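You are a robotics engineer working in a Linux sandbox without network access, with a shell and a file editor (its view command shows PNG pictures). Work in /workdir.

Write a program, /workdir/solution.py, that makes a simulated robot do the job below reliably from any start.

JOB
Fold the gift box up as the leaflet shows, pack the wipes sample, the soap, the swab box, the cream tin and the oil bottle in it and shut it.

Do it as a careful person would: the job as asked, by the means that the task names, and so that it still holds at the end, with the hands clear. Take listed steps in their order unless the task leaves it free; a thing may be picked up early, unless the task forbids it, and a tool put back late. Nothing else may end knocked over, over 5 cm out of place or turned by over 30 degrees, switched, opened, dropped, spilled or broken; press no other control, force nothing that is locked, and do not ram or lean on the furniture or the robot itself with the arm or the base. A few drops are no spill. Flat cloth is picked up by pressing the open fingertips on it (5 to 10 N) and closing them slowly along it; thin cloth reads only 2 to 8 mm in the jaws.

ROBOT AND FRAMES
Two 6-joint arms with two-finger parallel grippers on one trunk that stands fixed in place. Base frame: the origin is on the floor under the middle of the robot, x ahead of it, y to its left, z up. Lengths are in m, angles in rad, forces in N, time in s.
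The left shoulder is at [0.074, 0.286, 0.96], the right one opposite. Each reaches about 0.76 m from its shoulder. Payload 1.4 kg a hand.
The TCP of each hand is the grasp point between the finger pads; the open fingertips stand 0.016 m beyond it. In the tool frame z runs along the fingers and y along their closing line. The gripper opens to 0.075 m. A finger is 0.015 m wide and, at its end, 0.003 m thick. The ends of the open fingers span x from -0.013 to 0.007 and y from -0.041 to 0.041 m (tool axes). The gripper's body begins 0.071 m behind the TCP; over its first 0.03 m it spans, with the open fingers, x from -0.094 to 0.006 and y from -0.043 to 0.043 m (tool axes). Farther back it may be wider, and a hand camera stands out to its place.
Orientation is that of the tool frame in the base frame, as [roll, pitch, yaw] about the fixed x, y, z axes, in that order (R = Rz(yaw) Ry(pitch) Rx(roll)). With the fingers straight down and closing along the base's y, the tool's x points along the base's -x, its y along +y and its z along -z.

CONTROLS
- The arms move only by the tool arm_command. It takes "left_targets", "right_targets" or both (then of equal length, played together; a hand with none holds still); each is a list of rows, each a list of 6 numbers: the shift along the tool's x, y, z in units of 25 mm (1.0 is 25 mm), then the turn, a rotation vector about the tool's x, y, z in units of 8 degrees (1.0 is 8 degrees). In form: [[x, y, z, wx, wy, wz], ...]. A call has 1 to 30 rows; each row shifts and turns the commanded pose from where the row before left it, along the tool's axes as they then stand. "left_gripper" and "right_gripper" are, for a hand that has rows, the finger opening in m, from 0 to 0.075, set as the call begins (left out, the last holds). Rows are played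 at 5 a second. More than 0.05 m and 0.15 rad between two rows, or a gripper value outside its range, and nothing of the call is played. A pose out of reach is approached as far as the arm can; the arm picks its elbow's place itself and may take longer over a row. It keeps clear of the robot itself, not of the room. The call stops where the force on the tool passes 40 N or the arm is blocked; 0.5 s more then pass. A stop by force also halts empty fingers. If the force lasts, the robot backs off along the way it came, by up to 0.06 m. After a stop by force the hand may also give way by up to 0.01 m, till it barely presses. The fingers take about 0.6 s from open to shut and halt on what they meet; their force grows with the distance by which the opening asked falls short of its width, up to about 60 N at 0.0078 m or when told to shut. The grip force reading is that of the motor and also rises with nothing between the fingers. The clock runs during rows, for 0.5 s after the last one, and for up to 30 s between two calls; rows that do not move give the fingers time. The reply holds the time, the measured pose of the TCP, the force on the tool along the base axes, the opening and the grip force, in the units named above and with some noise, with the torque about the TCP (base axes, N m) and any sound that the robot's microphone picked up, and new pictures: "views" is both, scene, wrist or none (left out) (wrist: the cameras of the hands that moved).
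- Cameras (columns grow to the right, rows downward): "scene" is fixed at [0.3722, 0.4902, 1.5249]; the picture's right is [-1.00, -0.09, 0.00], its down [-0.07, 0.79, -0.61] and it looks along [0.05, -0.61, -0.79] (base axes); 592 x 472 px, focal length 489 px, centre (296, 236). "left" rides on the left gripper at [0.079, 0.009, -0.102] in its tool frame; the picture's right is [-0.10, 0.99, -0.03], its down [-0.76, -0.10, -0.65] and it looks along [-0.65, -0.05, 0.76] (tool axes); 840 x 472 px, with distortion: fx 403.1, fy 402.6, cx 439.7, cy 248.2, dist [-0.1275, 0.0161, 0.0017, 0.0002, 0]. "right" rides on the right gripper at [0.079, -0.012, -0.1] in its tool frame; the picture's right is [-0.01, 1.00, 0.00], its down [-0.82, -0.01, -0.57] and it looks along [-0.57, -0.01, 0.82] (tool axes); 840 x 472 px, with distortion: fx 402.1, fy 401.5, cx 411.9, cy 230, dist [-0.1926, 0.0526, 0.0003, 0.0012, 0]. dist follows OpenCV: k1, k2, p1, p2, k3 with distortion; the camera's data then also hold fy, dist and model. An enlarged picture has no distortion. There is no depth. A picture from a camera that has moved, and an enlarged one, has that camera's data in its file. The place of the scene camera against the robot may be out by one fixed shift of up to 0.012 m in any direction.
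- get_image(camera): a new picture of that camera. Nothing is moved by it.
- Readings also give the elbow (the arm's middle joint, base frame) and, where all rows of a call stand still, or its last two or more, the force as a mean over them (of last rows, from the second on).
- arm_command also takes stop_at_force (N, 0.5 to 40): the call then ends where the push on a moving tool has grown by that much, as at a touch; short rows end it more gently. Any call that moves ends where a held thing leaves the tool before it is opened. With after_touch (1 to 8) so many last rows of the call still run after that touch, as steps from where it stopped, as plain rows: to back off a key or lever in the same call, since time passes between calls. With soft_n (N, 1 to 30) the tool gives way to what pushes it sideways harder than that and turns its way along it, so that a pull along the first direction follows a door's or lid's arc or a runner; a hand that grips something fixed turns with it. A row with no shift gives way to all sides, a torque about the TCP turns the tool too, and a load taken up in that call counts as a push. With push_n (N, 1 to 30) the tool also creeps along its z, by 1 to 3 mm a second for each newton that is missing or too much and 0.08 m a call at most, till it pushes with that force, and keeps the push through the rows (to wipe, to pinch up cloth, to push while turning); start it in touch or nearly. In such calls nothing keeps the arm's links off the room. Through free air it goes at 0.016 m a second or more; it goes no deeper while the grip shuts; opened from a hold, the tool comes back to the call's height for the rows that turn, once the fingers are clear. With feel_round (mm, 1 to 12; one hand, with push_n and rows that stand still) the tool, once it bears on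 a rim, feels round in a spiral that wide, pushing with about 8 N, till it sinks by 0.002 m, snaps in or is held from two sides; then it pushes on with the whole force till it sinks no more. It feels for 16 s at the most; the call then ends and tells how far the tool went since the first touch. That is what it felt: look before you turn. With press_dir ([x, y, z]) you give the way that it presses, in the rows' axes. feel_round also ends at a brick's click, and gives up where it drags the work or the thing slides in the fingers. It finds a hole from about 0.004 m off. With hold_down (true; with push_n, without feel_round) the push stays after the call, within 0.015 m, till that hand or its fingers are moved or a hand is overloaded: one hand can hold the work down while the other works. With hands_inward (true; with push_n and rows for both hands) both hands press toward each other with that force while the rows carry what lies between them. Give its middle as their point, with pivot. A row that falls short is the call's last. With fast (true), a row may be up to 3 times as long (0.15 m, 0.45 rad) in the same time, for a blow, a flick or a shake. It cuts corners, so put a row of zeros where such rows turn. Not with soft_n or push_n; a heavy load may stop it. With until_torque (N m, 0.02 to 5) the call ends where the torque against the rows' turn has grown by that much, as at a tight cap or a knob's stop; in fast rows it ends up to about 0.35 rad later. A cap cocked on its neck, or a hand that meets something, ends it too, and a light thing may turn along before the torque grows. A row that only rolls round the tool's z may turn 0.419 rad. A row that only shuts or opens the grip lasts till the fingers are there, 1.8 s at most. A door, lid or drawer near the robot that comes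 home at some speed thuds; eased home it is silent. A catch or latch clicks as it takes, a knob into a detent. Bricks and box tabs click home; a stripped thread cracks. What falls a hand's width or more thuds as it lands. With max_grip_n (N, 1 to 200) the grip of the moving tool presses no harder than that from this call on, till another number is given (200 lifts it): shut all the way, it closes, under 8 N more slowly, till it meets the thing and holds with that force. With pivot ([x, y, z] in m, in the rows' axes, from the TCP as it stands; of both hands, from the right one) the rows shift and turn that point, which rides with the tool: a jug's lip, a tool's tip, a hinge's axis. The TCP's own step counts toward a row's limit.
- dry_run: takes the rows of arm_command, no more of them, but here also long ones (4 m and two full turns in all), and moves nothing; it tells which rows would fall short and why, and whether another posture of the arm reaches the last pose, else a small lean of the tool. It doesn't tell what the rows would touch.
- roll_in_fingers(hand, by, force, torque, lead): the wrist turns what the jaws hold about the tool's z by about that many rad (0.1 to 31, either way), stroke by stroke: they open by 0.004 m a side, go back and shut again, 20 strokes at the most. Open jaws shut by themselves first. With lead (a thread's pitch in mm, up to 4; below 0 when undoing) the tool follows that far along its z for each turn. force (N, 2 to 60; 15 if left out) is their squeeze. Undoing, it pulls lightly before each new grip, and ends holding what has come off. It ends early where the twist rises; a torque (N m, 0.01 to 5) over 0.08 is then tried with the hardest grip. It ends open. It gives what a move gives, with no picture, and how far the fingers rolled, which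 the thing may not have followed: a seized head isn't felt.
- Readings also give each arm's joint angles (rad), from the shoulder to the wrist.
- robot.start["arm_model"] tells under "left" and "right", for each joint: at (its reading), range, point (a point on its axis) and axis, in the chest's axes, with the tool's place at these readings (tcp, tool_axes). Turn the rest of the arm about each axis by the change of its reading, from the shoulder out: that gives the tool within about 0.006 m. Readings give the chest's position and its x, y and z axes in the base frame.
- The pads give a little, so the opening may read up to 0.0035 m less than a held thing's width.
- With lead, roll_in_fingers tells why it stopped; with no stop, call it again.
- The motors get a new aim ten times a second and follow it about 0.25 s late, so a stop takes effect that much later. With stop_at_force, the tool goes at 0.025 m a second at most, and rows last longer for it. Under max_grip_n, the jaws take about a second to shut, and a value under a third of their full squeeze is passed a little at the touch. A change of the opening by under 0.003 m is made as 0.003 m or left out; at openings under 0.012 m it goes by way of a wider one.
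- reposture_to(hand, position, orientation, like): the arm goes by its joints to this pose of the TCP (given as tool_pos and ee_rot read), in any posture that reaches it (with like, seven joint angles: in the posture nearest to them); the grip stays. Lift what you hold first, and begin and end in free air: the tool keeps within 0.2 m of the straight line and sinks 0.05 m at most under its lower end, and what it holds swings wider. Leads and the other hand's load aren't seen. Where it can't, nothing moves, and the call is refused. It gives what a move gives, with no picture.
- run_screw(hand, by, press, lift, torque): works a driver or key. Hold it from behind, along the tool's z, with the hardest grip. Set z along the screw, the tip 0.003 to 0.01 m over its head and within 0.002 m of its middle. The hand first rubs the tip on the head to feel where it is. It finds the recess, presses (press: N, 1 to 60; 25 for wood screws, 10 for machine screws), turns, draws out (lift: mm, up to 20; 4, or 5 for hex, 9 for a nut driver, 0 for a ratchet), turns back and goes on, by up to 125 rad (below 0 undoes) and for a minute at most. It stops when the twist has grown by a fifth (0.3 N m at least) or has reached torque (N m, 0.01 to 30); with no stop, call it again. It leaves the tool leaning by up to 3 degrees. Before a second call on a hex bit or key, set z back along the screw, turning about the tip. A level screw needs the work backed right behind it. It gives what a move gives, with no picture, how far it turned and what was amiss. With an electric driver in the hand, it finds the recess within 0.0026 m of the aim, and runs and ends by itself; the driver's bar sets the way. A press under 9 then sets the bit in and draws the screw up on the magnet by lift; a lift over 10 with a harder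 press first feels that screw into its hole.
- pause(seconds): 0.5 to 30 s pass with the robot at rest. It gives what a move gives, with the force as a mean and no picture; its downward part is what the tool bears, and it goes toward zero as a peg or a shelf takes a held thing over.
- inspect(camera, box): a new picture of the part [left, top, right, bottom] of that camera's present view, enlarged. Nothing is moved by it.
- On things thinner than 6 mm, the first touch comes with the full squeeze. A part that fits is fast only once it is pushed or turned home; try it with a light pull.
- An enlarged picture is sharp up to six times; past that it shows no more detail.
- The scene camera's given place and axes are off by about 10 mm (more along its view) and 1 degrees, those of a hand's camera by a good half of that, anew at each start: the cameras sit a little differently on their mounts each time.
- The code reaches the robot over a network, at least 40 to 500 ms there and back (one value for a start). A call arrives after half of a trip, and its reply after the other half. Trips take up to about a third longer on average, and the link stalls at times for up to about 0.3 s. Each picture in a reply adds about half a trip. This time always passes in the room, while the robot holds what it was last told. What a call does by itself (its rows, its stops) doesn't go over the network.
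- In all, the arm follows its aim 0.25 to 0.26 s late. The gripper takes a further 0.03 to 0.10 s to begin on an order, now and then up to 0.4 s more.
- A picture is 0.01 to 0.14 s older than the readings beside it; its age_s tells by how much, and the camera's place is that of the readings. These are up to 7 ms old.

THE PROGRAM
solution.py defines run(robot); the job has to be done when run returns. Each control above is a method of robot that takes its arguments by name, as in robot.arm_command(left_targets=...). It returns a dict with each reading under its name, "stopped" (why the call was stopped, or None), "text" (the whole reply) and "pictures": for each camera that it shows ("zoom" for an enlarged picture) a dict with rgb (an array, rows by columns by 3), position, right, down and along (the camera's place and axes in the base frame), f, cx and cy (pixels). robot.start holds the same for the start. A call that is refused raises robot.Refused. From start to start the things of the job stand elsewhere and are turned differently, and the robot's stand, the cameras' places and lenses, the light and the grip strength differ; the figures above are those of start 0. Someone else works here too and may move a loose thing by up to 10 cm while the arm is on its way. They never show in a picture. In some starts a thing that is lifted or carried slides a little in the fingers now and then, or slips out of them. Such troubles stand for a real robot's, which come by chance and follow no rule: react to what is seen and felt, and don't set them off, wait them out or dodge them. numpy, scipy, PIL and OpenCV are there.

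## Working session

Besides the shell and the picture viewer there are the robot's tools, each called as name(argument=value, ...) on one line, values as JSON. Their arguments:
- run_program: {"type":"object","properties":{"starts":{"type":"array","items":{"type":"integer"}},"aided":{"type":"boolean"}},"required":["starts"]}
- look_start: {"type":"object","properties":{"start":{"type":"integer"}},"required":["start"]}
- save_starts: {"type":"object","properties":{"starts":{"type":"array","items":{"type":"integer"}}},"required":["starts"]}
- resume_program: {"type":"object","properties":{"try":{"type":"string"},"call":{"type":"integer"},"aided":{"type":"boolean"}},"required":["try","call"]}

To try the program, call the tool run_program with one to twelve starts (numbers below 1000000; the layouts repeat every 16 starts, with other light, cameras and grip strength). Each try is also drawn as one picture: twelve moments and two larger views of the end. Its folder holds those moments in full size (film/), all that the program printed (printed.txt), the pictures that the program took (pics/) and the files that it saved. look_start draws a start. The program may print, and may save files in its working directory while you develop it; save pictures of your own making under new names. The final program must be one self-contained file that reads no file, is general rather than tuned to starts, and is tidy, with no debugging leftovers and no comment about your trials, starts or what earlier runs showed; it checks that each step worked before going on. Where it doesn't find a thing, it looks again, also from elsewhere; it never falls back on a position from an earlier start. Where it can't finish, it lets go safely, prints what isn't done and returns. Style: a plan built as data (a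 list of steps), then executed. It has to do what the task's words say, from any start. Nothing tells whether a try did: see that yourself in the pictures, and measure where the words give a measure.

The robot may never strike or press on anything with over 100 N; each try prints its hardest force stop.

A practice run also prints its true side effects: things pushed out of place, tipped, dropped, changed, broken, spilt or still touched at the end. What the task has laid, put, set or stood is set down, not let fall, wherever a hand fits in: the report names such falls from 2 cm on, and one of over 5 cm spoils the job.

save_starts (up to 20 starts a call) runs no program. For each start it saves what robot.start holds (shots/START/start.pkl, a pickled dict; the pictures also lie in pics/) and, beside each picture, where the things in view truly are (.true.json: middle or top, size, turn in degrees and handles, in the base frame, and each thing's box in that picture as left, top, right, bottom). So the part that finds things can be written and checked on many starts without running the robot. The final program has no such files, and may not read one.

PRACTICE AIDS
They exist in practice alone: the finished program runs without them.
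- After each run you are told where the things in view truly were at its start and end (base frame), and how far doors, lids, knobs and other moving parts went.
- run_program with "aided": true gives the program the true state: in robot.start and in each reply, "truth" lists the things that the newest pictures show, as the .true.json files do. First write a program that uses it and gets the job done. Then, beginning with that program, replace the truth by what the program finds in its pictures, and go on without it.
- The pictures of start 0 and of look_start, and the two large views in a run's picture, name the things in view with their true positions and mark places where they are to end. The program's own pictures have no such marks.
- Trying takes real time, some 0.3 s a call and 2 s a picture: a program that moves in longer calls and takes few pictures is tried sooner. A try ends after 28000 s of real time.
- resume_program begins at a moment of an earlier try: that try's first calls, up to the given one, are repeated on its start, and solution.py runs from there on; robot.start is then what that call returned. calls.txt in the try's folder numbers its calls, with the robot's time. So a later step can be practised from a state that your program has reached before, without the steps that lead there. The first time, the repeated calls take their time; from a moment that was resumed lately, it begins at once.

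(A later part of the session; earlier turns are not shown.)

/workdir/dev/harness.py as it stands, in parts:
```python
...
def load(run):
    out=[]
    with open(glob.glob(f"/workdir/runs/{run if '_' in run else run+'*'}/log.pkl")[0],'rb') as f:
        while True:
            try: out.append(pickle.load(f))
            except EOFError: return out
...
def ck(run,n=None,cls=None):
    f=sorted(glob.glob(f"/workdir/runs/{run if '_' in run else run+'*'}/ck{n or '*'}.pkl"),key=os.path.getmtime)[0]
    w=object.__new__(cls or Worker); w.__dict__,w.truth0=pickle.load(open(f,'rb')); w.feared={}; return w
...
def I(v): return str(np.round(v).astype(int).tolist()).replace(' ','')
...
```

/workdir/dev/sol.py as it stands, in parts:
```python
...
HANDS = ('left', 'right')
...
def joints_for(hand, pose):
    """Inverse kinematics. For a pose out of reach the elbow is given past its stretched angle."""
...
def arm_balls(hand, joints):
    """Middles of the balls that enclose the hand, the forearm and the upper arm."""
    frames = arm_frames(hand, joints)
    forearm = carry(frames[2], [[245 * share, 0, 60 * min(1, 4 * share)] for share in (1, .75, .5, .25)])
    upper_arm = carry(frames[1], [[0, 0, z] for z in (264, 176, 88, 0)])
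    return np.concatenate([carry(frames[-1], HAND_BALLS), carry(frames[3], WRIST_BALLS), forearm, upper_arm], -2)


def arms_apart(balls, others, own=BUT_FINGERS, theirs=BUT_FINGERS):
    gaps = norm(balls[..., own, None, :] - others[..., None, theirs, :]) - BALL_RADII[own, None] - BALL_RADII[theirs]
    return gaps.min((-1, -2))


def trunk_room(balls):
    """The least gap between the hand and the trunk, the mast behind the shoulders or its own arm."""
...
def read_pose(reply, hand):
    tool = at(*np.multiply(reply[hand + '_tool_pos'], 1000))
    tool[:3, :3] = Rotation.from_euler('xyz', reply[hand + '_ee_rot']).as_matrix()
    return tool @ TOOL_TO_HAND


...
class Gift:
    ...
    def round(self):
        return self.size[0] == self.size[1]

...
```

run_program(starts=[152,153,154,155,156,157,158,159], aided=true)

```text
start 152: the program ran to its end; ended at 2437 s after 1061 calls; force stops 0; side effects: none; picture: runs/113_start152/film.png
truly, at the start (base frame, m): gift box middle [0.485, 0.191, 0.738], turned 108.0 degrees; wipes sample middle [0.638, -0.014, 0.747], turned 174.0 degrees; gift box inside top [0.484, 0.19, 0.739], turned 108.0 degrees; soap middle [0.504, -0.229, 0.746], turned 45.0 degrees; swab box middle [0.553, -0.115, 0.745], turned 104.0 degrees; cream tin middle [0.461, -0.123, 0.745], turned -162.0 degrees; oil bottle middle [0.354, -0.14, 0.745], turned 111.0 degrees; gift box lid middle [0.325, 0.139, 0.738], turned to 0.1 degrees (shut 90.0, open 0.0); gift box lid flap middle [0.252, 0.116, 0.738], turned to -0.0 degrees (shut 90.0, open 0.0); gift box back wall middle [0.403, 0.164, 0.738], turned to -0.0 degrees (shut 90.0, open 0.0); gift box left lid wing middle [0.363, 0.011, 0.738], turned to 0.0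 degrees (shut 90.0, open 0.0); gift box left back ear middle [0.447, 0.027, 0.738], turned to 0.0 degrees (shut 90.0, open 0.0); gift box right lid wing middle [0.282, 0.266, 0.738], turned to 0.0 degrees (shut 90.0, open 0.0); gift box right back ear middle [0.359, 0.301, 0.738], turned to 0.0 degrees (shut 90.0, open 0.0); gift box left side middle [0.529, 0.053, 0.738], turned to -0.0 degrees (shut 90.0, open 0.0); gift box right side middle [0.441, 0.328, 0.738], turned to -0.0 degrees (shut 90.0, open 0.0)
truly, at the end (base frame, m): gift box inside top [0.381, 0.006, 0.739], turned -1.0 degrees; tub nozzle middle [0.541, 0.492, 0.749], turned -32.0 degrees
truly, parts that move: gift box lid turns from 90 (shut) to 0 (open) degrees: 0.1 at the start, -0.6 to 95.8 on the way, 95.8 at the end; gift box lid flap turns from 90 (shut) to 0 (open) degrees: -0 at the start, -0 to 126.1 on the way, 83.8 at the end; gift box back wall turns from 90 (shut) to 0 (open) degrees: -0 at the start, -0.5 to 90.6 on the way, 87.4 at the end; gift box left lid wing turns from 90 (shut) to 0 (open) degrees: 0 at the start, 0 to 158.7 on the way, 92.4 at the end; gift box left back ear turns from 90 (shut) to 0 (open) degrees: 0 at the start, -0.7 to 154.4 on the way, 89.5 at the end; gift box right lid wing turns from 90 (shut) to 0 (open) degrees: 0 at the start, 0 to 162.2 on the way, 95.7 at the end; gift box right back ear turns from 90 (shut) to 0 (open) degrees: 0 at the start, -0.5 to 151.3 on the way, 89.4 at the end; gift box left side turns from 90 (shut) to 0 (open) degrees: -0 at the start, -0 to 132.3 on the way, 89.8 at the end

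start 153: the program ran to its end; ended at 3785 s after 1372 calls; force stops 1, the hardest at 74 N; side effects: none; picture: runs/113_start153/film.png
truly, at the start (base frame, m): gift box middle [0.232, 0.374, 0.735], turned 117.0 degrees; wipes sample middle [0.474, 0.247, 0.744], turned 104.0 degrees; gift box inside top [0.23, 0.373, 0.736], turned 117.0 degrees; soap middle [0.296, -0.032, 0.743], turned -51.0 degrees; swab box middle [0.433, 0.181, 0.742], turned 135.0 degrees; cream tin middle [0.188, 0.14, 0.742], turned -153.0 degrees; oil bottle middle [0.333, 0.145, 0.742], turned 121.0 degrees; gift box front wall middle [0.309, 0.413, 0.735], turned to -0.1 degrees (shut 90.0, open 0.0); gift box wall top middle [0.332, 0.425, 0.735], turned to 0.0 degrees (shut 90.0, open 0.0); gift box left side middle [0.297, 0.245, 0.735], turned to -0.0 degrees (shut 90.0, open 0.0); gift box left front ear middle [0.377, 0.286, 0.735], turned to -0.0 degrees (shut 90.0, open 0.0); gift box inner wall middle [0.355, 0.436, 0.735], turned to 0.0 degrees (shut 90.0, open 0.0); gift box back wall middle [0.154, 0.335, 0.735], turned to -0.0 degrees (shut 90.0, open 0.0); gift box left back ear middle [0.22, 0.206, 0.735], turned to 0.0 degrees (shut 90.0, open 0.0); gift box right side middle [0.167, 0.502, 0.735], turned to -0.0 degrees (shut 90.0, open 0.0); gift box right front ear middle [0.247, 0.543, 0.735], turned to -0.0 degrees (shut 90.0, open 0.0)
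truly, at the end (base frame, m): gift box middle [0.343, 0.169, 0.734], turned -155.0 degrees; gift box inside top [0.344, 0.168, 0.736], turned -155.0 degrees; tub nozzle middle [0.051, 0.675, 0.746], turned -54.0 degrees; tub nozzle middle [0.151, 0.761, 0.746], turned -60.0 degrees; wipes roll middle [0.03, 0.76, 0.774], turned -78.0 degrees; wipes roll middle [-0.022, 0.722, 0.774], turned -5.0 degrees; gift box wall top middle [0.317, 0.225, 0.78], turned to 89.2 degrees (shut 90.0, open 0.0); gift box front wall middle [0.316, 0.228, 0.757], turned to 89.3 degrees (shut 90.0, open 0.0); gift box inner wall middle [0.319, 0.221, 0.758], turned to 89.9 degrees (shut 90.0, open 0.0); gift box lid flap middle [0.321, 0.217, 0.755], turned to 83.8 degrees (shut 90.0, open 0.0); gift box lid middle [0.346, 0.163, 0.776], turned to 95.8 degrees (shut 90.0, open 0.0)
truly, parts that move: gift box front wall turns from 90 (shut) to 0 (open) degrees: -0.1 at the start, -3.7 to 91.8 on the way, 89.3 at the end; gift box wall top turns from 90 (shut) to 0 (open) degrees: 0 at the start, 0 to 98.2 on the way, 89.2 at the end; gift box left side turns from 90 (shut) to 0 (open) degrees: -0 at the start, -0.1 to 132 on the way, 90.6 at the end; gift box left front ear turns from 90 (shut) to 0 (open) degrees: -0 at the start, -0 to 157.3 on the way, 89.6 at the end; gift box inner wall turns from 90 (shut) to 0 (open) degrees: 0 at the start, 0 to 108.6 on the way, 89.9 at the end; gift box back wall turns from 90 (shut) to 0 (open) degrees: -0 at the start, -0.4 to 90.7 on the way, 87.4 at the end; gift box left back ear turns from 90 (shut) to 0 (open) degrees: 0 at the start, -0.9 to 157.6 on the way, 89.4 at the end; gift box right side turns from 90 (shut) to 0 (open) degrees: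 -0 at the start, -0 to 132.2 on the way, 89.8 at the end

start 154: the program ran to its end; ended at 2441 s after 956 calls; force stops 0; side effects: none; picture: runs/113_start154/film.png
truly, at the start (base frame, m): gift box middle [0.395, 0.064, 0.741], turned -47.0 degrees; wipes sample middle [0.275, -0.168, 0.75], turned 165.0 degrees; gift box inside top [0.396, 0.066, 0.743], turned -47.0 degrees; soap middle [0.34, -0.23, 0.749], turned -90.0 degrees; swab box middle [0.426, -0.256, 0.748], turned -140.0 degrees; cream tin middle [0.249, -0.23, 0.748], turned -76.0 degrees; oil bottle middle [0.51, -0.246, 0.748], turned -93.0 degrees; gift box wall top middle [0.313, -0.012, 0.741], turned to 0.0 degrees (shut 90.0, open 0.0); gift box front wall middle [0.332, 0.005, 0.741], turned to -0.1 degrees (shut 90.0, open 0.0); gift box inner wall middle [0.294, -0.03, 0.741], turned to 0.0 degrees (shut 90.0, open 0.0); gift box left front ear middle [0.232, 0.109, 0.741], turned to -0.0 degrees (shut 90.0, open 0.0); gift box left side middle [0.297, 0.17, 0.741], turned to -0.0 degrees (shut 90.0, open 0.0); gift box right front ear middle [0.428, -0.102, 0.741], turned to -0.0 degrees (shut 90.0, open 0.0); gift box back wall middle [0.459, 0.124, 0.741], turned to -0.0 degrees (shut 90.0, open 0.0); gift box left back ear middle [0.36, 0.228, 0.741], turned to 0.0 degrees (shut 90.0, open 0.0); gift box right side middle [0.493, -0.041, 0.741], turned to -0.0 degrees (shut 90.0, open 0.0)
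truly, at the end (base frame, m): gift box middle [0.326, -0.033, 0.741], turned -25.0 degrees; tub nozzle middle [0.49, 0.411, 0.752], turned -94.0 degrees
truly, parts that move: gift box wall top turns from 90 (shut) to 0 (open) degrees: 0 at the start, 0 to 97.8 on the way, 88.1 at the end; gift box front wall turns from 90 (shut) to 0 (open) degrees: -0.1 at the start, -3.9 to 93.8 on the way, 89.3 at the end; gift box inner wall turns from 90 (shut) to 0 (open) degrees: 0 at the start, 0 to 110.9 on the way, 91 at the end; gift box left front ear turns from 90 (shut) to 0 (open) degrees: -0 at the start, -0.5 to 147.7 on the way, 89.6 at the end; gift box left side turns from 90 (shut) to 0 (open) degrees: -0 at the start, -0.1 to 131.7 on the way, 89.3 at the end; gift box right front ear turns from 90 (shut) to 0 (open) degrees: -0 at the start, -0 to 152.5 on the way, 89.6 at the end; gift box back wall turns from 90 (shut) to 0 (open) degrees: -0 at the start, -3.9 to 90.7 on the way, 87.4 at the end; gift box left back ear turns from 90 (shut) to 0 (open) degrees: 0 at the start, 0 to 157.6 on the way, 90.1 at the end

start 155: the program ran to its end; ended at 2246 s after 932 calls; force stops 0; side effects: none; picture: runs/113_start155/film.png
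truly, at the start (base frame, m): gift box middle [0.465, 0.118, 0.74], turned 4.0 degrees; wipes sample middle [0.37, -0.156, 0.749], turned -147.0 degrees; gift box inside top [0.465, 0.12, 0.742], turned 4.0 degrees; soap middle [0.539, -0.197, 0.748], turned 61.0 degrees; swab box middle [0.269, -0.135, 0.747], turned -178.0 degrees; cream tin middle [0.5, -0.087, 0.747], turned 157.0 degrees; oil bottle middle [0.271, 0.061, 0.747], turned -46.0 degrees; gift box left side middle [0.322, 0.107, 0.74], turned to -0.0 degrees (shut 90.0, open 0.0); gift box left back ear middle [0.315, 0.193, 0.74], turned to 0.0 degrees (shut 90.0, open 0.0); gift box left front ear middle [0.329, 0.018, 0.74], turned to -0.0 degrees (shut 90.0, open 0.0); gift box left lid wing middle [0.319, 0.278, 0.74], turned to 0.0 degrees (shut 90.0, open 0.0); gift box back wall middle [0.459, 0.204, 0.74], turned to -0.0 degrees (shut 90.0, open 0.0); gift box front wall middle [0.472, 0.031, 0.74], turned to -0.1 degrees (shut 90.0, open 0.0); gift box wall top middle [0.474, 0.006, 0.74], turned to 0.0 degrees (shut 90.0, open 0.0); gift box inner wall middle [0.476, -0.02, 0.74], turned to 0.0 degrees (shut 90.0, open 0.0); gift box lid middle [0.452, 0.286, 0.74], turned to 0.1 degrees (shut 90.0, open 0.0)
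truly, at the end (base frame, m): gift box middle [0.335, 0.03, 0.74], turned -10.0 degrees; tub nozzle middle [0.308, 0.524, 0.751], turned -53.0 degrees; tub nozzle middle [0.412, 0.508, 0.751], turned -115.0 degrees; wipes roll middle [0.527, 0.606, 0.78], turned -105.0 degrees
truly, parts that move: gift box left side turns from 90 (shut) to 0 (open) degrees: -0 at the start, -0.1 to 132.2 on the way, 89 at the end; gift box left back ear turns from 90 (shut) to 0 (open) degrees: 0 at the start, -1.2 to 154 on the way, 89.5 at the end; gift box left front ear turns from 90 (shut) to 0 (open) degrees: -0 at the start, -0 to 154.1 on the way, 89.6 at the end; gift box left lid wing turns from 90 (shut) to 0 (open) degrees: 0 at the start, 0 to 158.9 on the way, 92.7 at the end; gift box back wall turns from 90 (shut) to 0 (open) degrees: -0 at the start, -0.3 to 90.7 on the way, 87.4 at the end; gift box front wall turns from 90 (shut) to 0 (open) degrees: -0.1 at the start, -3.7 to 91.8 on the way, 89.4 at the end; gift box wall top turns from 90 (shut) to 0 (open) degrees: 0 at the start, 0 to 98.5 on the way, 86.2 at the end; gift box inner wall turns from 90 (shut) to 0 (open) degrees: 0 at the start, 0 to 111 on the way, 92.9 at the end

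start 156: the program ran to its end; ended at 2238 s after 925 calls; force stops 0; side effects: none; picture: runs/113_start156/film.png
truly, at the start (base frame, m): gift box middle [0.418, 0.302, 0.751], turned -73.0 degrees; wipes sample middle [0.454, -0.078, 0.761], turned 75.0 degrees; gift box inside top [0.42, 0.302, 0.753], turned -73.0 degrees; soap middle [0.464, 0.017, 0.76], turned 16.0 degrees; swab box middle [0.276, -0.136, 0.759], turned -108.0 degrees; cream tin middle [0.353, -0.214, 0.759], turned -71.0 degrees; oil bottle middle [0.36, 0.036, 0.759], turned 110.0 degrees; gift box inner wall middle [0.286, 0.26, 0.751], turned to 0.0 degrees (shut 90.0, open 0.0); gift box wall top middle [0.31, 0.268, 0.751], turned to 0.0 degrees (shut 90.0, open 0.0); gift box right front ear middle [0.376, 0.138, 0.751], turned to -0.0 degrees (shut 90.0, open 0.0); gift box front wall middle [0.335, 0.276, 0.751], turned to -0.1 degrees (shut 90.0, open 0.0); gift box right side middle [0.461, 0.164, 0.751], turned to -0.0 degrees (shut 90.0, open 0.0); gift box left front ear middle [0.29, 0.412, 0.751], turned to -0.0 degrees (shut 90.0, open 0.0); gift box right back ear middle [0.543, 0.19, 0.751], turned to 0.0 degrees (shut 90.0, open 0.0); gift box back wall middle [0.501, 0.328, 0.751], turned to -0.0 degrees (shut 90.0, open 0.0); gift box left side middle [0.375, 0.439, 0.751], turned to -0.0 degrees (shut 90.0, open 0.0)
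truly, at the end (base frame, m): gift box middle [0.377, 0.044, 0.751], turned -15.0 degrees; tub nozzle middle [0.361, 0.538, 0.763], turned -65.0 degrees; tub nozzle middle [0.49, 0.632, 0.763], turned -62.0 degrees
truly, parts that move: gift box inner wall turns from 90 (shut) to 0 (open) degrees: 0 at the start, 0 to 111 on the way, 91.3 at the end; gift box wall top turns from 90 (shut) to 0 (open) degrees: 0 at the start, 0 to 97.5 on the way, 87.8 at the end; gift box right front ear turns from 90 (shut) to 0 (open) degrees: -0 at the start, -1.9 to 155.9 on the way, 89.6 at the end; gift box front wall turns from 90 (shut) to 0 (open) degrees: -0.1 at the start, -0.1 to 90.6 on the way, 89.3 at the end; gift box right side turns from 90 (shut) to 0 (open) degrees: -0 at the start, -0 to 131.8 on the way, 89.8 at the end; gift box left front ear turns from 90 (shut) to 0 (open) degrees: -0 at the start, -0.5 to 152.2 on the way, 89.6 at the end; gift box right back ear turns from 90 (shut) to 0 (open) degrees: 0 at the start, 0 to 150.3 on the way, 89.4 at the end; gift box back wall turns from 90 (shut) to 0 (open) degrees: -0 at the start, -3.4 to 90.7 on the way, 87.4 at the end

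start 157: the program ran to its end; ended at 2614 s after 1104 calls; force stops 0; side effects: none; picture: runs/113_start157/film.png
truly, at the start (base frame, m): gift box middle [0.291, 0.201, 0.737], turned 73.0 degrees; wipes sample middle [0.411, -0.113, 0.747], turned -112.0 degrees; gift box inside top [0.289, 0.201, 0.739], turned 73.0 degrees; soap middle [0.268, -0.093, 0.746], turned -177.0 degrees; swab box middle [0.544, 0.1, 0.745], turned 82.0 degrees; cream tin middle [0.328, -0.17, 0.745], turned 130.0 degrees; oil bottle middle [0.565, -0.001, 0.745], turned -36.0 degrees; gift box front wall middle [0.373, 0.175, 0.737], turned to -0.1 degrees (shut 90.0, open 0.0); gift box wall top middle [0.398, 0.167, 0.737], turned to 0.0 degrees (shut 90.0, open 0.0); gift box inner wall middle [0.422, 0.16, 0.737], turned to 0.0 degrees (shut 90.0, open 0.0); gift box left front ear middle [0.333, 0.037, 0.738], turned to -0.0 degrees (shut 90.0, open 0.0); gift box left side middle [0.248, 0.063, 0.737], turned to -0.0 degrees (shut 90.0, open 0.0); gift box right front ear middle [0.419, 0.312, 0.738], turned to -0.0 degrees (shut 90.0, open 0.0); gift box back wall middle [0.208, 0.227, 0.737], turned to -0.0 degrees (shut 90.0, open 0.0); gift box right side middle [0.333, 0.339, 0.737], turned to -0.0 degrees (shut 90.0, open 0.0); gift box left back ear middle [0.166, 0.089, 0.737], turned to 0.0 degrees (shut 90.0, open 0.0)
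truly, at the end (base frame, m): gift box inside top [0.362, 0.164, 0.739], turned -152.0 degrees; tub nozzle middle [0.322, 0.591, 0.749], turned -126.0 degrees; tub nozzle middle [0.42, 0.648, 0.749], turned -46.0 degrees; gift box wall top middle [0.333, 0.219, 0.782], turned to 89.1 degrees (shut 90.0, open 0.0); gift box front wall middle [0.331, 0.222, 0.76], turned to 89.3 degrees (shut 90.0, open 0.0); gift box inner wall middle [0.335, 0.216, 0.761], turned to 90.0 degrees (shut 90.0, open 0.0); gift box lid flap middle [0.337, 0.212, 0.757], turned to 83.8 degrees (shut 90.0, open 0.0); gift box lid middle [0.365, 0.159, 0.779], turned to 95.8 degrees (shut 90.0, open 0.0)
truly, parts that move: gift box front wall turns from 90 (shut) to 0 (open) degrees: -0.1 at the start, -6 to 90.6 on the way, 89.3 at the end; gift box wall top turns from 90 (shut) to 0 (open) degrees: 0 at the start, 0 to 96.6 on the way, 89.1 at the end; gift box inner wall turns from 90 (shut) to 0 (open) degrees: 0 at the start, -0.1 to 108.1 on the way, 90 at the end; gift box left front ear turns from 90 (shut) to 0 (open) degrees: -0 at the start, -0 to 152.9 on the way, 89.6 at the end; gift box left side turns from 90 (shut) to 0 (open) degrees: -0 at the start, -0.1 to 131.9 on the way, 91.2 at the end; gift box right front ear turns from 90 (shut) to 0 (open) degrees: -0 at the start, -0 to 153.7 on the way, 89.6 at the end; gift box back wall turns from 90 (shut) to 0 (open) degrees: -0 at the start, -0.3 to 90.7 on the way, 87.4 at the end; gift box right side turns from 90 (shut) to 0 (open) degrees: -0 at the start, -0.1 to 132 on the way, 89.8 at the end

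start 158: the program ran to its end; ended at 2639 s after 1001 calls; force stops 0; side effects: none; picture: runs/113_start158/film.png
truly, at the start (base frame, m): gift box middle [0.397, 0.2, 0.739], turned 14.0 degrees; wipes sample middle [0.423, -0.127, 0.748], turned -44.0 degrees; gift box inside top [0.397, 0.202, 0.74], turned 14.0 degrees; soap middle [0.52, -0.026, 0.747], turned -124.0 degrees; swab box middle [0.303, -0.174, 0.746], turned 9.0 degrees; cream tin middle [0.265, -0.075, 0.746], turned -137.0 degrees; oil bottle middle [0.384, -0.035, 0.746], turned -158.0 degrees; gift box left side middle [0.258, 0.164, 0.739], turned to -0.0 degrees (shut 90.0, open 0.0); gift box left front ear middle [0.28, 0.078, 0.739], turned to -0.0 degrees (shut 90.0, open 0.0); gift box front wall middle [0.419, 0.116, 0.739], turned to -0.1 degrees (shut 90.0, open 0.0); gift box inner wall middle [0.432, 0.067, 0.739], turned to 0.0 degrees (shut 90.0, open 0.0); gift box wall top middle [0.425, 0.091, 0.739], turned to 0.0 degrees (shut 90.0, open 0.0); gift box left back ear middle [0.237, 0.248, 0.739], turned to 0.0 degrees (shut 90.0, open 0.0); gift box back wall middle [0.376, 0.284, 0.739], turned to -0.0 degrees (shut 90.0, open 0.0); gift box left lid wing middle [0.225, 0.332, 0.739], turned to 0.0 degrees (shut 90.0, open 0.0); gift box lid middle [0.355, 0.363, 0.739], turned to 0.1 degrees (shut 90.0, open 0.0)
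truly, at the end (base frame, m): gift box middle [0.325, 0.076, 0.739], turned -7.0 degrees; tub nozzle middle [0.291, 0.521, 0.75], turned -67.0 degrees; wipes roll middle [0.285, 0.689, 0.779], turned -141.0 degrees; wipes roll middle [0.355, 0.626, 0.779], turned -48.0 degrees; tub nozzle middle [0.397, 0.543, 0.75], turned -110.0 degrees; tub nozzle middle [0.488, 0.542, 0.75], turned -32.0 degrees; wipes roll middle [0.535, 0.653, 0.779], turned -102.0 degrees
truly, parts that move: gift box left side turns from 90 (shut) to 0 (open) degrees: -0 at the start, -0.1 to 132.4 on the way, 89 at the end; gift box left front ear turns from 90 (shut) to 0 (open) degrees: -0 at the start, -0 to 154.8 on the way, 89.6 at the end; gift box front wall turns from 90 (shut) to 0 (open) degrees: -0.1 at the start, -4.1 to 92.1 on the way, 89.4 at the end; gift box inner wall turns from 90 (shut) to 0 (open) degrees: 0 at the start, 0 to 111.1 on the way, 93.4 at the end; gift box wall top turns from 90 (shut) to 0 (open) degrees: 0 at the start, 0 to 98.2 on the way, 85.7 at the end; gift box left back ear turns from 90 (shut) to 0 (open) degrees: 0 at the start, -0.9 to 156.4 on the way, 89.7 at the end; gift box back wall turns from 90 (shut) to 0 (open) degrees: -0 at the start, -0.4 to 90.7 on the way, 87.4 at the end; gift box left lid wing turns from 90 (shut) to 0 (open) degrees: 0 at the start, 0 to 160.8 on the way, 93.8 at the end

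start 159: the program ran to its end; ended at 2605 s after 1151 calls; force stops 0; side effects: none; picture: runs/113_start159/film.png
truly, at the start (base frame, m): gift box middle [0.504, 0.162, 0.737], turned -27.0 degrees; wipes sample middle [0.599, -0.13, 0.747], turned 57.0 degrees; gift box inside top [0.505, 0.163, 0.739], turned -27.0 degrees; soap middle [0.446, -0.121, 0.746], turned 105.0 degrees; swab box middle [0.428, -0.211, 0.745], turned 97.0 degrees; cream tin middle [0.283, -0.092, 0.745], turned -160.0 degrees; oil bottle middle [0.389, -0.02, 0.745], turned 103.0 degrees; gift box left front ear middle [0.335, 0.147, 0.737], turned to -0.0 degrees (shut 90.0, open 0.0); gift box left side middle [0.375, 0.227, 0.737], turned to -0.0 degrees (shut 90.0, open 0.0); gift box inner wall middle [0.441, 0.039, 0.737], turned to 0.0 degrees (shut 90.0, open 0.0); gift box wall top middle [0.453, 0.061, 0.737], turned to 0.0 degrees (shut 90.0, open 0.0); gift box front wall middle [0.465, 0.084, 0.737], turned to -0.1 degrees (shut 90.0, open 0.0); gift box left back ear middle [0.414, 0.304, 0.737], turned to 0.0 degrees (shut 90.0, open 0.0); gift box back wall middle [0.543, 0.239, 0.737], turned to -0.0 degrees (shut 90.0, open 0.0); gift box left lid wing middle [0.462, 0.375, 0.737], turned to 0.0 degrees (shut 90.0, open 0.0); gift box right front ear middle [0.592, 0.017, 0.737], turned to -0.0 degrees (shut 90.0, open 0.0)
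truly, at the end (base frame, m): gift box middle [0.339, -0.068, 0.737], turned -25.0 degrees; tub nozzle middle [0.452, 0.49, 0.749], turned -100.0 degrees; wipes roll middle [0.535, 0.667, 0.777], turned -126.0 degrees
truly, parts that move: gift box left front ear turns from 90 (shut) to 0 (open) degrees: -0 at the start, -1 to 152.2 on the way, 89.6 at the end; gift box left side turns from 90 (shut) to 0 (open) degrees: -0 at the start, -0.5 to 131.7 on the way, 89.2 at the end; gift box inner wall turns from 90 (shut) to 0 (open) degrees: 0 at the start, 0 to 111.3 on the way, 90.5 at the end; gift box wall top turns from 90 (shut) to 0 (open) degrees: 0 at the start, 0 to 98.3 on the way, 88.6 at the end; gift box front wall turns from 90 (shut) to 0 (open) degrees: -0.1 at the start, -0.1 to 91.5 on the way, 89.3 at the end; gift box left back ear turns from 90 (shut) to 0 (open) degrees: 0 at the start, 0 to 157.8 on the way, 89.3 at the end; gift box back wall turns from 90 (shut) to 0 (open) degrees: -0 at the start, -3.7 to 90.7 on the way, 86.7 at the end; gift box left lid wing turns from 90 (shut) to 0 (open) degrees: 0 at the start, 0 to 162.7 on the way, 95.7 at the end
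```

```bash
cd /workdir; for r in runs/113_*; do echo == $r; grep "^T\|FAILED\|^S end\|lid shut" $r/out.txt | cut -c1-120; tail -22 $r/out.txt | grep " [6-8] [lr] " | sed 's/ o[0-9.]* g[0-9]*//; s/ [0-9]deg//; s/ [lr][bf]e=[0-9]*//g; s/ [lr]w=[0-9]*//g; s/^ *[0-9]* //; s/ \[[-0-9,]*\]$//' | paste -sd'|'; done
```

```text
== runs/113_start152
T   trouble: the fingers do not hold what they should
S 781-800 wipes sample pack [499,82,35]  FAILED
T   trouble: the wipes sample is not where it was
S 800-830 wipes sample pack [500,144,15]  FAILED
S 987-1025 lid shut [388,16,-3] bw=53 lid=54 flap=49 FAILED
S 1025-1057 lid shut [391,4,-1] bw=87 lid=97 flap=86
S end [] clock 2436.9 real 2980 cpu 322 MB 307
6 l d[1,-1,2] F[0,-2,-2] bw=84 lid=71 flap=111|6 r d[-1,2,-2] F[-1,3,0]|7 l d[1,-1,3] F[0,-3,-8] bw=86 lid=81 flap=126|7 r d[-4,6,7] F[4,4,-6]|8 l d[0,4,-13] F[1,2,-5] bw=87 lid=96 flap=84|8 r d[7,-9,-13] F[-1,0,0]
== runs/113_start153
T   trouble: the cream tin is not where it was
S 91-116 ls bend [227,371,117]  FAILED
T   trouble: the fingers do not hold what they should
S 388-425 lfe turn [270,387,124]  FAILED
T   trouble: a move ended early (stopped in row 4 (left hand): the held thing left the tool; the commanded pose is now t
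S 572-596 fw start [265,348,46]  FAILED
T   trouble: the soap is not where it was
S 596-621 fw start [263,349,46]  FAILED
T   trouble: a move ended early (stopped in row 20 (left hand): the held thing left the tool; the commanded pose is now 
S 621-661 fw start [263,349,46]  FAILED
T   trouble: the cream tin is not where it was
S 661-734 fw start [261,349,46]  FAILED
T   trouble: a move ended early (stopped in row 30 (left hand): the force on the tool passed its limit at 74 N (the read
S 734-770 fw start [314,178,95]  FAILED
S 1130-1163 bw push [350,140,-139] bw=35 ls=94 lw=93 FAILED
S 1280-1333 lid shut [339,164,-151] bw=54 lid=52 flap=54 rbe=89 FAILED
S 1333-1368 lid shut [341,168,-155] bw=88 lid=91 flap=89
S end [] clock 3784.7 real 4196 cpu 466 MB 305
6 r d[3,0,-1] F[-2,-4,1] bw=85 lid=75 flap=102|6 l d[0,1,1] F[0,4,-1]|7 r d[3,-1,2] F[-3,-6,-8] bw=86 lid=83 flap=115|7 l d[-2,4,10] F[0,7,-11]|8 r d[2,1,-12] F[1,0,-5] bw=88 lid=96 flap=84|8 l d[9,-13,-12] F[0,-1,0]
== runs/113_start154
T   trouble: a pose is out of reach
S 91-107 rs bend [327,79,-50]  FAILED
T   trouble: a pose is out of reach
T   trouble: the card does not give way
S 494-530 fw tuck [455,76,-36] fw=53 lfe=84 FAILED
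T   trouble: the soap is not where it was
S 766-783 soap pack [327,6,-37]  FAILED
S 866-919 lid shut [334,-27,-27] bw=54 lid=52 flap=51 FAILED
S 919-952 lid shut [332,-26,-25] bw=90 lid=89 flap=64 ls=92
S end [] clock 2440.4 real 2926 cpu 298 MB 299
6 l d[-2,1,-1] F[2,-5,-2] lid=76 flap=100|6 r d[1,3,0] F[0,4,-2]|7 l d[-2,0,1] F[3,-7,-8] lid=84 flap=104|7 r d[1,2,10] F[-1,8,-10]|8 l d[-1,1,-11] F[0,-1,-5] bw=88 lid=95 flap=84|8 r d[-7,-15,-13] F[1,0,1]
== runs/113_start155
S 842-896 lid shut [340,33,-11] wt=102 bw=52 lid=54 flap=42 ls=90 rbe=91 FAILED
S 896-928 lid shut [340,30,-9] bw=88 lid=92 flap=67
S end [] clock 2246.1 real 2770 cpu 310 MB 307
6 l d[-1,1,-1] F[2,-4,-1] bw=85 lid=74 flap=98|6 r d[-1,0,-3] F[-1,3,0]|7 l d[0,0,1] F[1,-6,-5] bw=86 lid=84|7 r d[-3,0,10] F[2,9,-9]|8 l d[1,1,-7] F[1,0,-2] lid=92 flap=88|8 r d[1,-6,-13] F[1,-1,0]
== runs/113_start156
S 851-889 lid shut [376,49,-18] iw=116 bw=53 lid=55 flap=48 FAILED
S 889-921 lid shut [372,46,-14] fw=91 bw=86 lid=97 flap=85 ls=92
S end [] clock 2238.4 real 2712 cpu 268 MB 303
6 l d[-2,1,-1] F[2,-4,0] bw=85 lid=74 flap=104|6 r d[1,4,-3] F[-2,3,0]|7 l d[-2,0,0] F[2,-5,-7] bw=86 lid=84 flap=98|7 r d[-2,0,9] F[1,8,-8]|8 l d[-2,2,-9] F[1,1,-3] lid=93 flap=86|8 r d[-4,-8,-13] F[-1,-1,0]
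== runs/113_start157
S 94-113 rs bend [266,200,73] rfe=11 FAILED
S 1013-1068 lid shut [351,163,-150] wt=86 bw=53 lid=52 flap=52 lw=98 FAILED
S 1068-1100 lid shut [347,164,-152] fw=91 bw=86 lid=98 flap=86 rw=101
S end [] clock 2613.8 real 3187 cpu 394 MB 301
6 r d[2,-1,0] F[-1,-3,0] bw=84 lid=72 flap=108|6 l d[0,2,1] F[0,4,0]|7 r d[2,-2,1] F[-1,-4,-7] fw=91 bw=86 lid=82 flap=116|7 l d[-2,3,9] F[0,9,-13]|8 r d[5,4,-14] F[1,0,-5] fw=89 bw=87 lid=96 flap=84|8 l d[9,-12,-15] F[0,0,1]
== runs/113_start158
T   trouble: the card does not give way
S 492-530 fw tuck [373,179,-10] fw=55 iw=-3 FAILED
S 908-963 lid shut [330,78,-7] bw=55 lid=47 flap=52 lbe=88 lw=93 FAILED
S 963-997 lid shut [331,73,-7] bw=88 lid=96 flap=84
S end [] clock 2638.6 real 3099 cpu 281 MB 305
6 l d[-1,1,0] F[2,-4,-2] bw=84 lid=69 flap=101|6 r d[0,3,-1] F[-1,3,-1]|7 l d[0,0,1] F[1,-4,-5] bw=86 lid=84 flap=98|7 r d[-2,0,9] F[2,7,-7]|8 l d[1,4,-7] F[2,0,-2] lid=92 flap=87|8 r d[3,-6,-14] F[-2,0,1]
== runs/113_start159
T   trouble: a move ended early (stopped in row 4 (right hand): the held thing left the tool; the commanded pose is now 
S 91-110 rs bend [515,155,-27]  FAILED
T   trouble: the box has been moved
S 469-503 lfe turn [352,-125,-30] rs=64 FAILED
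T   trouble: a move ended early (stopped in row 7 (left hand): the held thing left the tool; the commanded pose is now t
S 1006-1029 oil bottle pack [339,-55,-38]  FAILED
T   trouble: the oil bottle is not where it was
S 1060-1109 lid shut [349,-65,-28] bw=54 lid=51 FAILED
S 1109-1147 lid shut [348,-73,-26] wt=77 bw=87 lid=87 flap=102
S end [] clock 2604.8 real 3147 cpu 348 MB 304
6 l d[-1,1,-1] F[2,-4,-2] lid=77 flap=98|6 r d[2,1,-1] F[-1,5,-2]|7 l d[0,0,2] F[3,-8,-11] fw=91 bw=86 lid=85 flap=103|7 r d[2,1,12] F[-3,12,-16]|8 l d[3,-2,0] F[2,-4,-10] fw=89 lid=88 flap=90|8 r d[-9,-11,-12] F[0,0,2]
```

```bash
cd /workdir; cp dev/sol.py dev/sol_113.py; awk '/^S 5[0-9][0-9]-572/{f=1} f{print} /^S 770-/{exit}' runs/113_start153/out.txt | cut -c1-190 | sed 's/ [0-9]deg//' | grep -v "^  look" | tail -62
```

```text
S 596-621 fw start [263,349,46]  FAILED
M slide left [263,349,46] -> [403,129,16] 9s
  way left [-10,0,57] z [-2,0,10] y [-10,0,-2] q [-46,38,4,36,1,1]
  gift soap [352,-3,-48] true [352,2,-49] 0 [0.733, 0.753]
  way left [0,0,6] z [-2,0,10] y [-10,0,-2] q [-47,46,3,29,1,1]
  628 0 l d[-1,0,0] F[0,-1,0] o61.7 g0
  629 1 l d[1,-2,0] F[0,0,-1] o39.6 g11
  630 2 l d[2,2,-7] F[0,1,2] o39.6 g12
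  way left [0,0,6] z [-2,0,10] y [-10,0,-2] q [54,60,-25,43,-2,21]
  633 1 l d[1,-1,4] F[2,2,-3] o39.6 g11
  634 2 l d[-2,-2,-6] F[0,-1,1] o45.6 g0
  gift soap [345,696,33] true [345,694,32] 0 [0.733, 0.753]
M aside soap [352,0,-48] [345,696,33]
  way left [9,5,57] z [2,1,10] y [-9,-5,2] q [-40,29,22,41,-9,-70]
  gift cream tin [245,34,0] true [246,36,163] 0 [0.733, 0.751]
  way left [0,0,6] z [2,1,10] y [-9,-5,2] q [-42,37,26,30,-9,-72]
  640 0 l d[0,0,0] F[0,1,0] o69.6 g0
  641 1 l d[-1,1,-2] F[0,0,-1] o46.7 g7
  642 2 l d[-1,2,-5] F[1,0,1] o46.7 g6
  way left [0,0,6] z [2,1,10] y [-9,-5,2] q [53,67,-36,55,-8,-102]
  heard thud
T   trouble: a move ended early (stopped in row 20 (left hand): the held thing left the tool; the commanded pose is now the measured one)
S 621-661 fw start [263,349,46]  FAILED
M slide left [263,349,46] -> [403,129,16] 10s
  way left [19,0,56] z [4,0,9] y [-9,0,4] q [-41,48,-4,62,-13,-39]
  gift cream tin [440,698,0] true [440,697,-67] 0 [0.733, 0.751]
T   trouble: the cream tin is not where it was
S 661-734 fw start [261,349,46]  FAILED
M slide left [261,349,46] -> [401,49,166] 10s
  way left [0,0,57] z [0,0,10] y [-10,0,0] q [-14,43,-4,50,2,64]
  gift wipes sample [471,245,-78] true [471,245,104] 0 [0.733, 0.755]
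  way left [0,0,5] z [0,0,10] y [-10,0,0] q [-14,50,-2,42,2,64]
  739 0 l d[0,0,0] F[0,0,-1] o75.0 g0
  740 1 l d[0,-1,-3] F[0,0,0] o51.7 g11
  741 2 l d[-1,1,-7] F[-2,2,0] o51.7 g10
  way left [0,0,5] z [0,0,10] y [-10,0,0] q [46,41,14,34,3,-66]
  744 1 l d[-1,1,0] F[0,-1,-1] o51.7 g10
  745 2 l d[-2,0,-4] F[0,0,1] o57.7 g0
  gift wipes sample [343,534,111] true [342,536,-69] 0 [0.733, 0.755]
M aside wipes sample [469,245,-78] [343,534,111]
  way left [128,0,28] z [0,-3,9] y [0,9,3] q [10,42,13,45,18,53]
  hover [ 1.2 -0.6 -0.1]
  752 1 l d[0,-3,3] F[0,0,-1] o29.6 g0
  753 2 l d[-2,1,0] F[0,0,0] o3.2 g2 rs=88 [266,349,735,46,0]
  756 3 l d[161,148,5] 71deg F[-2,1,-2] o2.9 g25 rs=92 [317,181,738,96,2]
T   trouble: a move ended early (stopped in row 30 (left hand): the force on the tool passed its limit at 74 N (the readings are from after the stop); the commanded pose is now the measured 
S 734-770 fw start [314,178,95]  FAILED
M slide left [314,178,95] -> [414,138,165] 9s
  way left [128,0,28] z [0,-3,9] y [0,9,3] q [2,40,18,51,1,-3]
  hover [-2.9 -1.3  0.2]
  776 1 l d[0,-1,2] F[-1,0,1] o30.3 g0 ls=78 lfe=90 lbe=92 rs=79 [318,180,735,95,0]
  777 2 l d[2,0,1] F[0,0,0] o5.1 g2 rs=83
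  778 3 l d[0,2,1] F[-1,0,-2] o2.3 g25 rs=90 [414,143,734,165,0]
  779 4 l d[0,1,-2] F[0,1,1] o30.4 g0 rs=79
  way left [101,-59,22] z [2,0,10] y [10,-1,-2] q [-17,20,43,15,2,1]
  hover [3.1 1.  0.2]
  791 1 l d[0,1,1] F[0,0,0] o26.3 g0
  792 2 l d[0,1,1] F[0,0,-1] o2.0 g59
  794 3 l d[1,-1,0] F[0,0,-7] o2.1 g59 fw=47 rs=84 rfe=83 [419,163,782,165,47]
  795 4 l d[-1,0,2] F[0,1,-4] o2.0 g59 fw=24 rs=79 rfe=93 [414,143,735,164,0]
  796 5 l d[2,-1,-2] F[0,0,0] o22.0 g0
S 770-802 fw start [409,141,165] fw=23 lfe=91
```

```bash
cd /workdir && cat > /tmp/t.py <<'E'
import sys; sys.path.insert(0,'/workdir/dev')
from harness import *
w=ck('113_start153',734,Planner)
for e in load('113_start153'):
    if 752<=e['n']<=760:
        r=e['r']; J={h:joints_for(h,read_pose(r,h)) for h in HANDS}; B={h:arm_balls(h,J[h]) for h in HANDS}
        print(e['n'],e['name'],len(e['kw'].get('left_targets',[])),r['clock'],'L',I(read_pose(r,'left')[:3,3]),I(J['left']),'R',I(read_pose(r,'right')[:3,3]),I(J['right']),'apart',round(arms_apart(B['left'],B['right'])),round(arms_apart(B['left'],B['right'],slice(0,25),slice(0,25))),'trunk',round(trunk_room(B['left'])),r['left_ft_force'],r['right_ft_force'],r.get('heard'))
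        if r['stopped']: print(r['stopped'])
E
python /tmp/t.py; sed -n '/    def room_for/,/    def rows_of/p' src/g_job.py; grep -n "PARK" src/*.py
```

```text
752 arm_command 7 2069.9 L [357,443,765] [10,42,13,46,18,52] R [187,-518,982] [-60,5,5,80,0,0] apart 511 511 trunk 163 [0.2, 0.4, 0.7] [0.9, -0.8, 0.8] None
753 arm_command 4 2071.7 L [349,439,762] [9,42,15,45,18,52] R [187,-518,982] [-60,5,5,80,0,0] apart 511 511 trunk 155 [-1.0, -1.1, 0.8] [0.1, 0.6, 1.0] None
754 arm_command 30 2078.7 L [296,301,763] [-4,29,31,40,8,-11] R [188,-518,982] [-60,6,5,80,0,0] apart 506 506 trunk 69 [1.1, 3.3, 4.5] [0.5, 0.2, 0.3] None
stopped in row 30 (left hand): the force on the tool passed its limit at 74 N (the readings are from after the stop); the commanded pose is now the measured one
755 reposture_to 0 2079.9 L [296,301,764] [-3,29,31,40,7,-10] R [188,-518,982] [-60,5,5,80,0,0] apart 506 506 trunk 69 [0.0, 1.6, 1.5] [-0.5, -0.2, -0.2] None
756 reposture_to 0 2081.0 L [296,301,764] [-3,29,31,40,7,-10] R [188,-518,982] [-60,6,5,80,0,0] apart 506 506 trunk 69 [1.8, 0.8, 2.2] [-0.2, -0.4, 0.5] None
757 arm_command 1 2082.2 L [297,300,764] [-3,29,31,40,7,-10] R [188,-518,982] [-60,6,5,80,0,0] apart 506 506 trunk 70 [0.4, 1.5, 1.3] [-0.9, 0.0, -0.1] None
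758 arm_command 8 2085.1 L [304,294,850] [-5,19,21,60,7,-11] R [188,-518,982] [-60,6,5,80,0,0] apart 506 506 trunk 79 [-0.9, -0.6, -0.1] [-0.3, -0.3, 0.0] None
759 arm_command 8 2087.9 L [189,393,951] [37,-2,23,83,4,-22] R [188,-518,982] [-60,6,5,80,0,0] apart 519 519 trunk 47 [1.0, 1.8, -0.3] [-0.5, 0.7, 0.5] None
760 reposture_to 0 2089.1 L [189,392,950] [37,-2,23,83,4,-22] R [188,-518,982] [-60,6,5,80,0,0] apart 519 519 trunk 47 [0.3, 0.7, 0.1] [0.5, 0.2, 0.4] None
    def room_for(self, hand, joints, other_joints, relief):
        """The least gap between the arm and the room, the trunk or the other arm."""
        arm, balls = self.arms[hand], arm_balls(hand, joints)
        hull = carry(arm.mount() @ hand_pose(hand, joints + arm.errors[:6]), LADEN_HAND)
        return np.min([relief.gap(hull).min(-1) - 8, hull[..., 2].min(-1) - self.table,
                       relief.gap(balls[..., OF_FOREARM, :]).min(-1) - 45, trunk_room(balls) - 5,
                       arms_apart(balls, arm_balls(OTHER[hand], other_joints)) - 15], 0)

    def route(self, hand, goal):
        """Joint angles along a free way to the goal."""
        start, other, relief = self.driver.joints(hand), self.driver.joints(OTHER[hand]), self.relief()
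        ends, shares = np.array([start, goal]), np.linspace(0, 1, 13)[1:, None]
        end_room, end_tips = self.room_for(hand, ends, other, relief), hand_pose(hand, ends)[:, :3, 3]
        via, found = ends.mean(0), []
        for count, spread in ((1, 0), (60, 12), (200, 30), (100, 8)):
            vias = via + self.chance.normal(0, spread, (count, 1, 6))
            vias = vias[(joint_room(vias[:, 0]) > 2) | (count == 1)]
            ways = np.concatenate([start + (vias - start) * shares, vias + (goal - vias) * shares], 1)
            from_ends = norm(hand_pose(hand, ways)[..., None, :3, 3] - end_tips)
            wanted = np.minimum((end_room - 3 + from_ends / 4).min(-1), 30)
            lack = np.maximum(wanted - self.room_for(hand, ways, other, relief), 0).sum(1)
            found += zip(20 * lack + norm(np.diff(ways, axis=1)).sum(1), lack, vias[:, 0], ways)
            _, least, via, way = min(found, key=lambda entry: entry[0])
            if least == 0:
                break
        return way

    def rows_along(self, hand, way):
        """Rows that follow the joint angles in strides as long as allowed."""
        way = np.r_[[self.driver.joints(hand)], way]
        fine = np.array([np.interp(np.linspace(0, 1, 241), np.linspace(0, 1, len(way)), joint) for joint in way.T]).T
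        poses = hand_pose(hand, fine)
        steps = to_vector(inv(poses[:-1]) @ poses[1:])
        effort = np.r_[0, np.maximum(norm(steps[:, :3]) / 36, norm(steps[:, 3:]) / 7).cumsum()]
        marks = np.linspace(0, effort[-1], int(effort[-1]) + 2)[1:-1]
        return self.driver.rows_through(hand, [*poses[np.searchsorted(effort, marks)], poses[-1]], 46, 8.5)

    def travel(self, hand, goal, opening=75):
        self.driver.play({hand: self.rows_along(hand, self.route(hand, goal))}, **grip_of(hand, opening))
        self.driver.anchor(hand)
        self.trims[hand] = np.zeros(3)

    def park(self, *hands):
        for hand in hands or HANDS:
            if np.abs(self.driver.joints(hand) - PARKED[hand]).max() > 1:
                self.travel(hand, PARKED[hand])

    def rows_of(self, move, frame):
src/g_job.py:3:PARKED = {'left': np.array([60., 5, 5, 80, 0, 0]), 'right': np.array([-60., 5, 5, 80, 0, 0])}
src/g_job.py:105:            if np.abs(self.driver.joints(hand) - PARKED[hand]).max() > 1:
src/g_job.py:106:                self.travel(hand, PARKED[hand])
```

```bash
cd /workdir && ls runs/113_start153/pics | wc -l; ls runs/113_start153/film; grep -n "^ *7[56][0-9]" runs/113_start153/calls.txt | cut -c1-100 | tail -18; cat dev/mont.py; grep -n "fixed" src/gg_watch.py src/e_room.py src/g_job.py | cut -c1-170
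```

```text
560
00_0s.png
01_74s.png
02_142s.png
03_308s.png
04_635s.png
05_973s.png
06_1220s.png
07_1685s.png
08_2305s.png
09_2995s.png
10_3322s.png
11_3785s.png
752:752 2069.9 s arm_command
753:753 2071.7 s arm_command
754:754 2078.7 s arm_command
755:755 2079.9 s reposture_to
756:756 2081.0 s reposture_to
757:757 2082.2 s arm_command
758:758 2085.1 s arm_command
759:759 2087.9 s arm_command
760:760 2089.1 s reposture_to
761:761 2095.9 s arm_command
762:762 2097.1 s reposture_to
763:763 2097.6 s get_image
764:764 2098.3 s get_image
765:765 2102.4 s arm_command
766:766 2103.5 s reposture_to
767:767 2108.7 s arm_command
768:768 2109.8 s reposture_to
769:769 2110.2 s get_image
import sys,cv2,numpy as np,glob
run=sys.argv[1]; cols=int(sys.argv[2]); W=int(sys.argv[3]); ims=[]
for n in sys.argv[4:]:
    f=(glob.glob(f'/workdir/runs/{run}/pics/{n}_*.png') or glob.glob(f'/workdir/runs/{n}'))[0]; im=cv2.imread(f); im=cv2.resize(im,(W,W*9//16),interpolation=cv2.INTER_AREA); cv2.putText(im,n[:14],(4,16),0,.5,(0,255,255),1); ims.append(im)
while len(ims)%cols: ims.append(ims[0]*0)
cv2.imwrite('/tmp/m.png',np.vstack([np.hstack(ims[i:i+cols]) for i in range(0,len(ims),cols)]))
src/gg_watch.py:59:        self.place, self.fixed = None, np.where(MAP_XY[..., 0] < 480, 150, TALLEST).astype(np.float32)
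src/gg_watch.py:102:        self.gifts, self.fixed = {}, empty_map()
src/gg_watch.py:106:        self.support, self.fixed = map_room(self.views, self.table, self.blank_cells(), list(map(self.gift_points, self.gifts)))
src/gg_watch.py:111:        self.fixed[self.blank_cells() > 0] = 0
src/gg_watch.py:129:        taken = np.maximum(self.fixed, self.gift_heights(self.gifts.keys() - {name})) > 0
src/g_job.py:21:        self.fixed = empty_map()
src/g_job.py:53:        heights = np.maximum(self.fixed, self.gift_heights(self.gifts.keys() - but))
```

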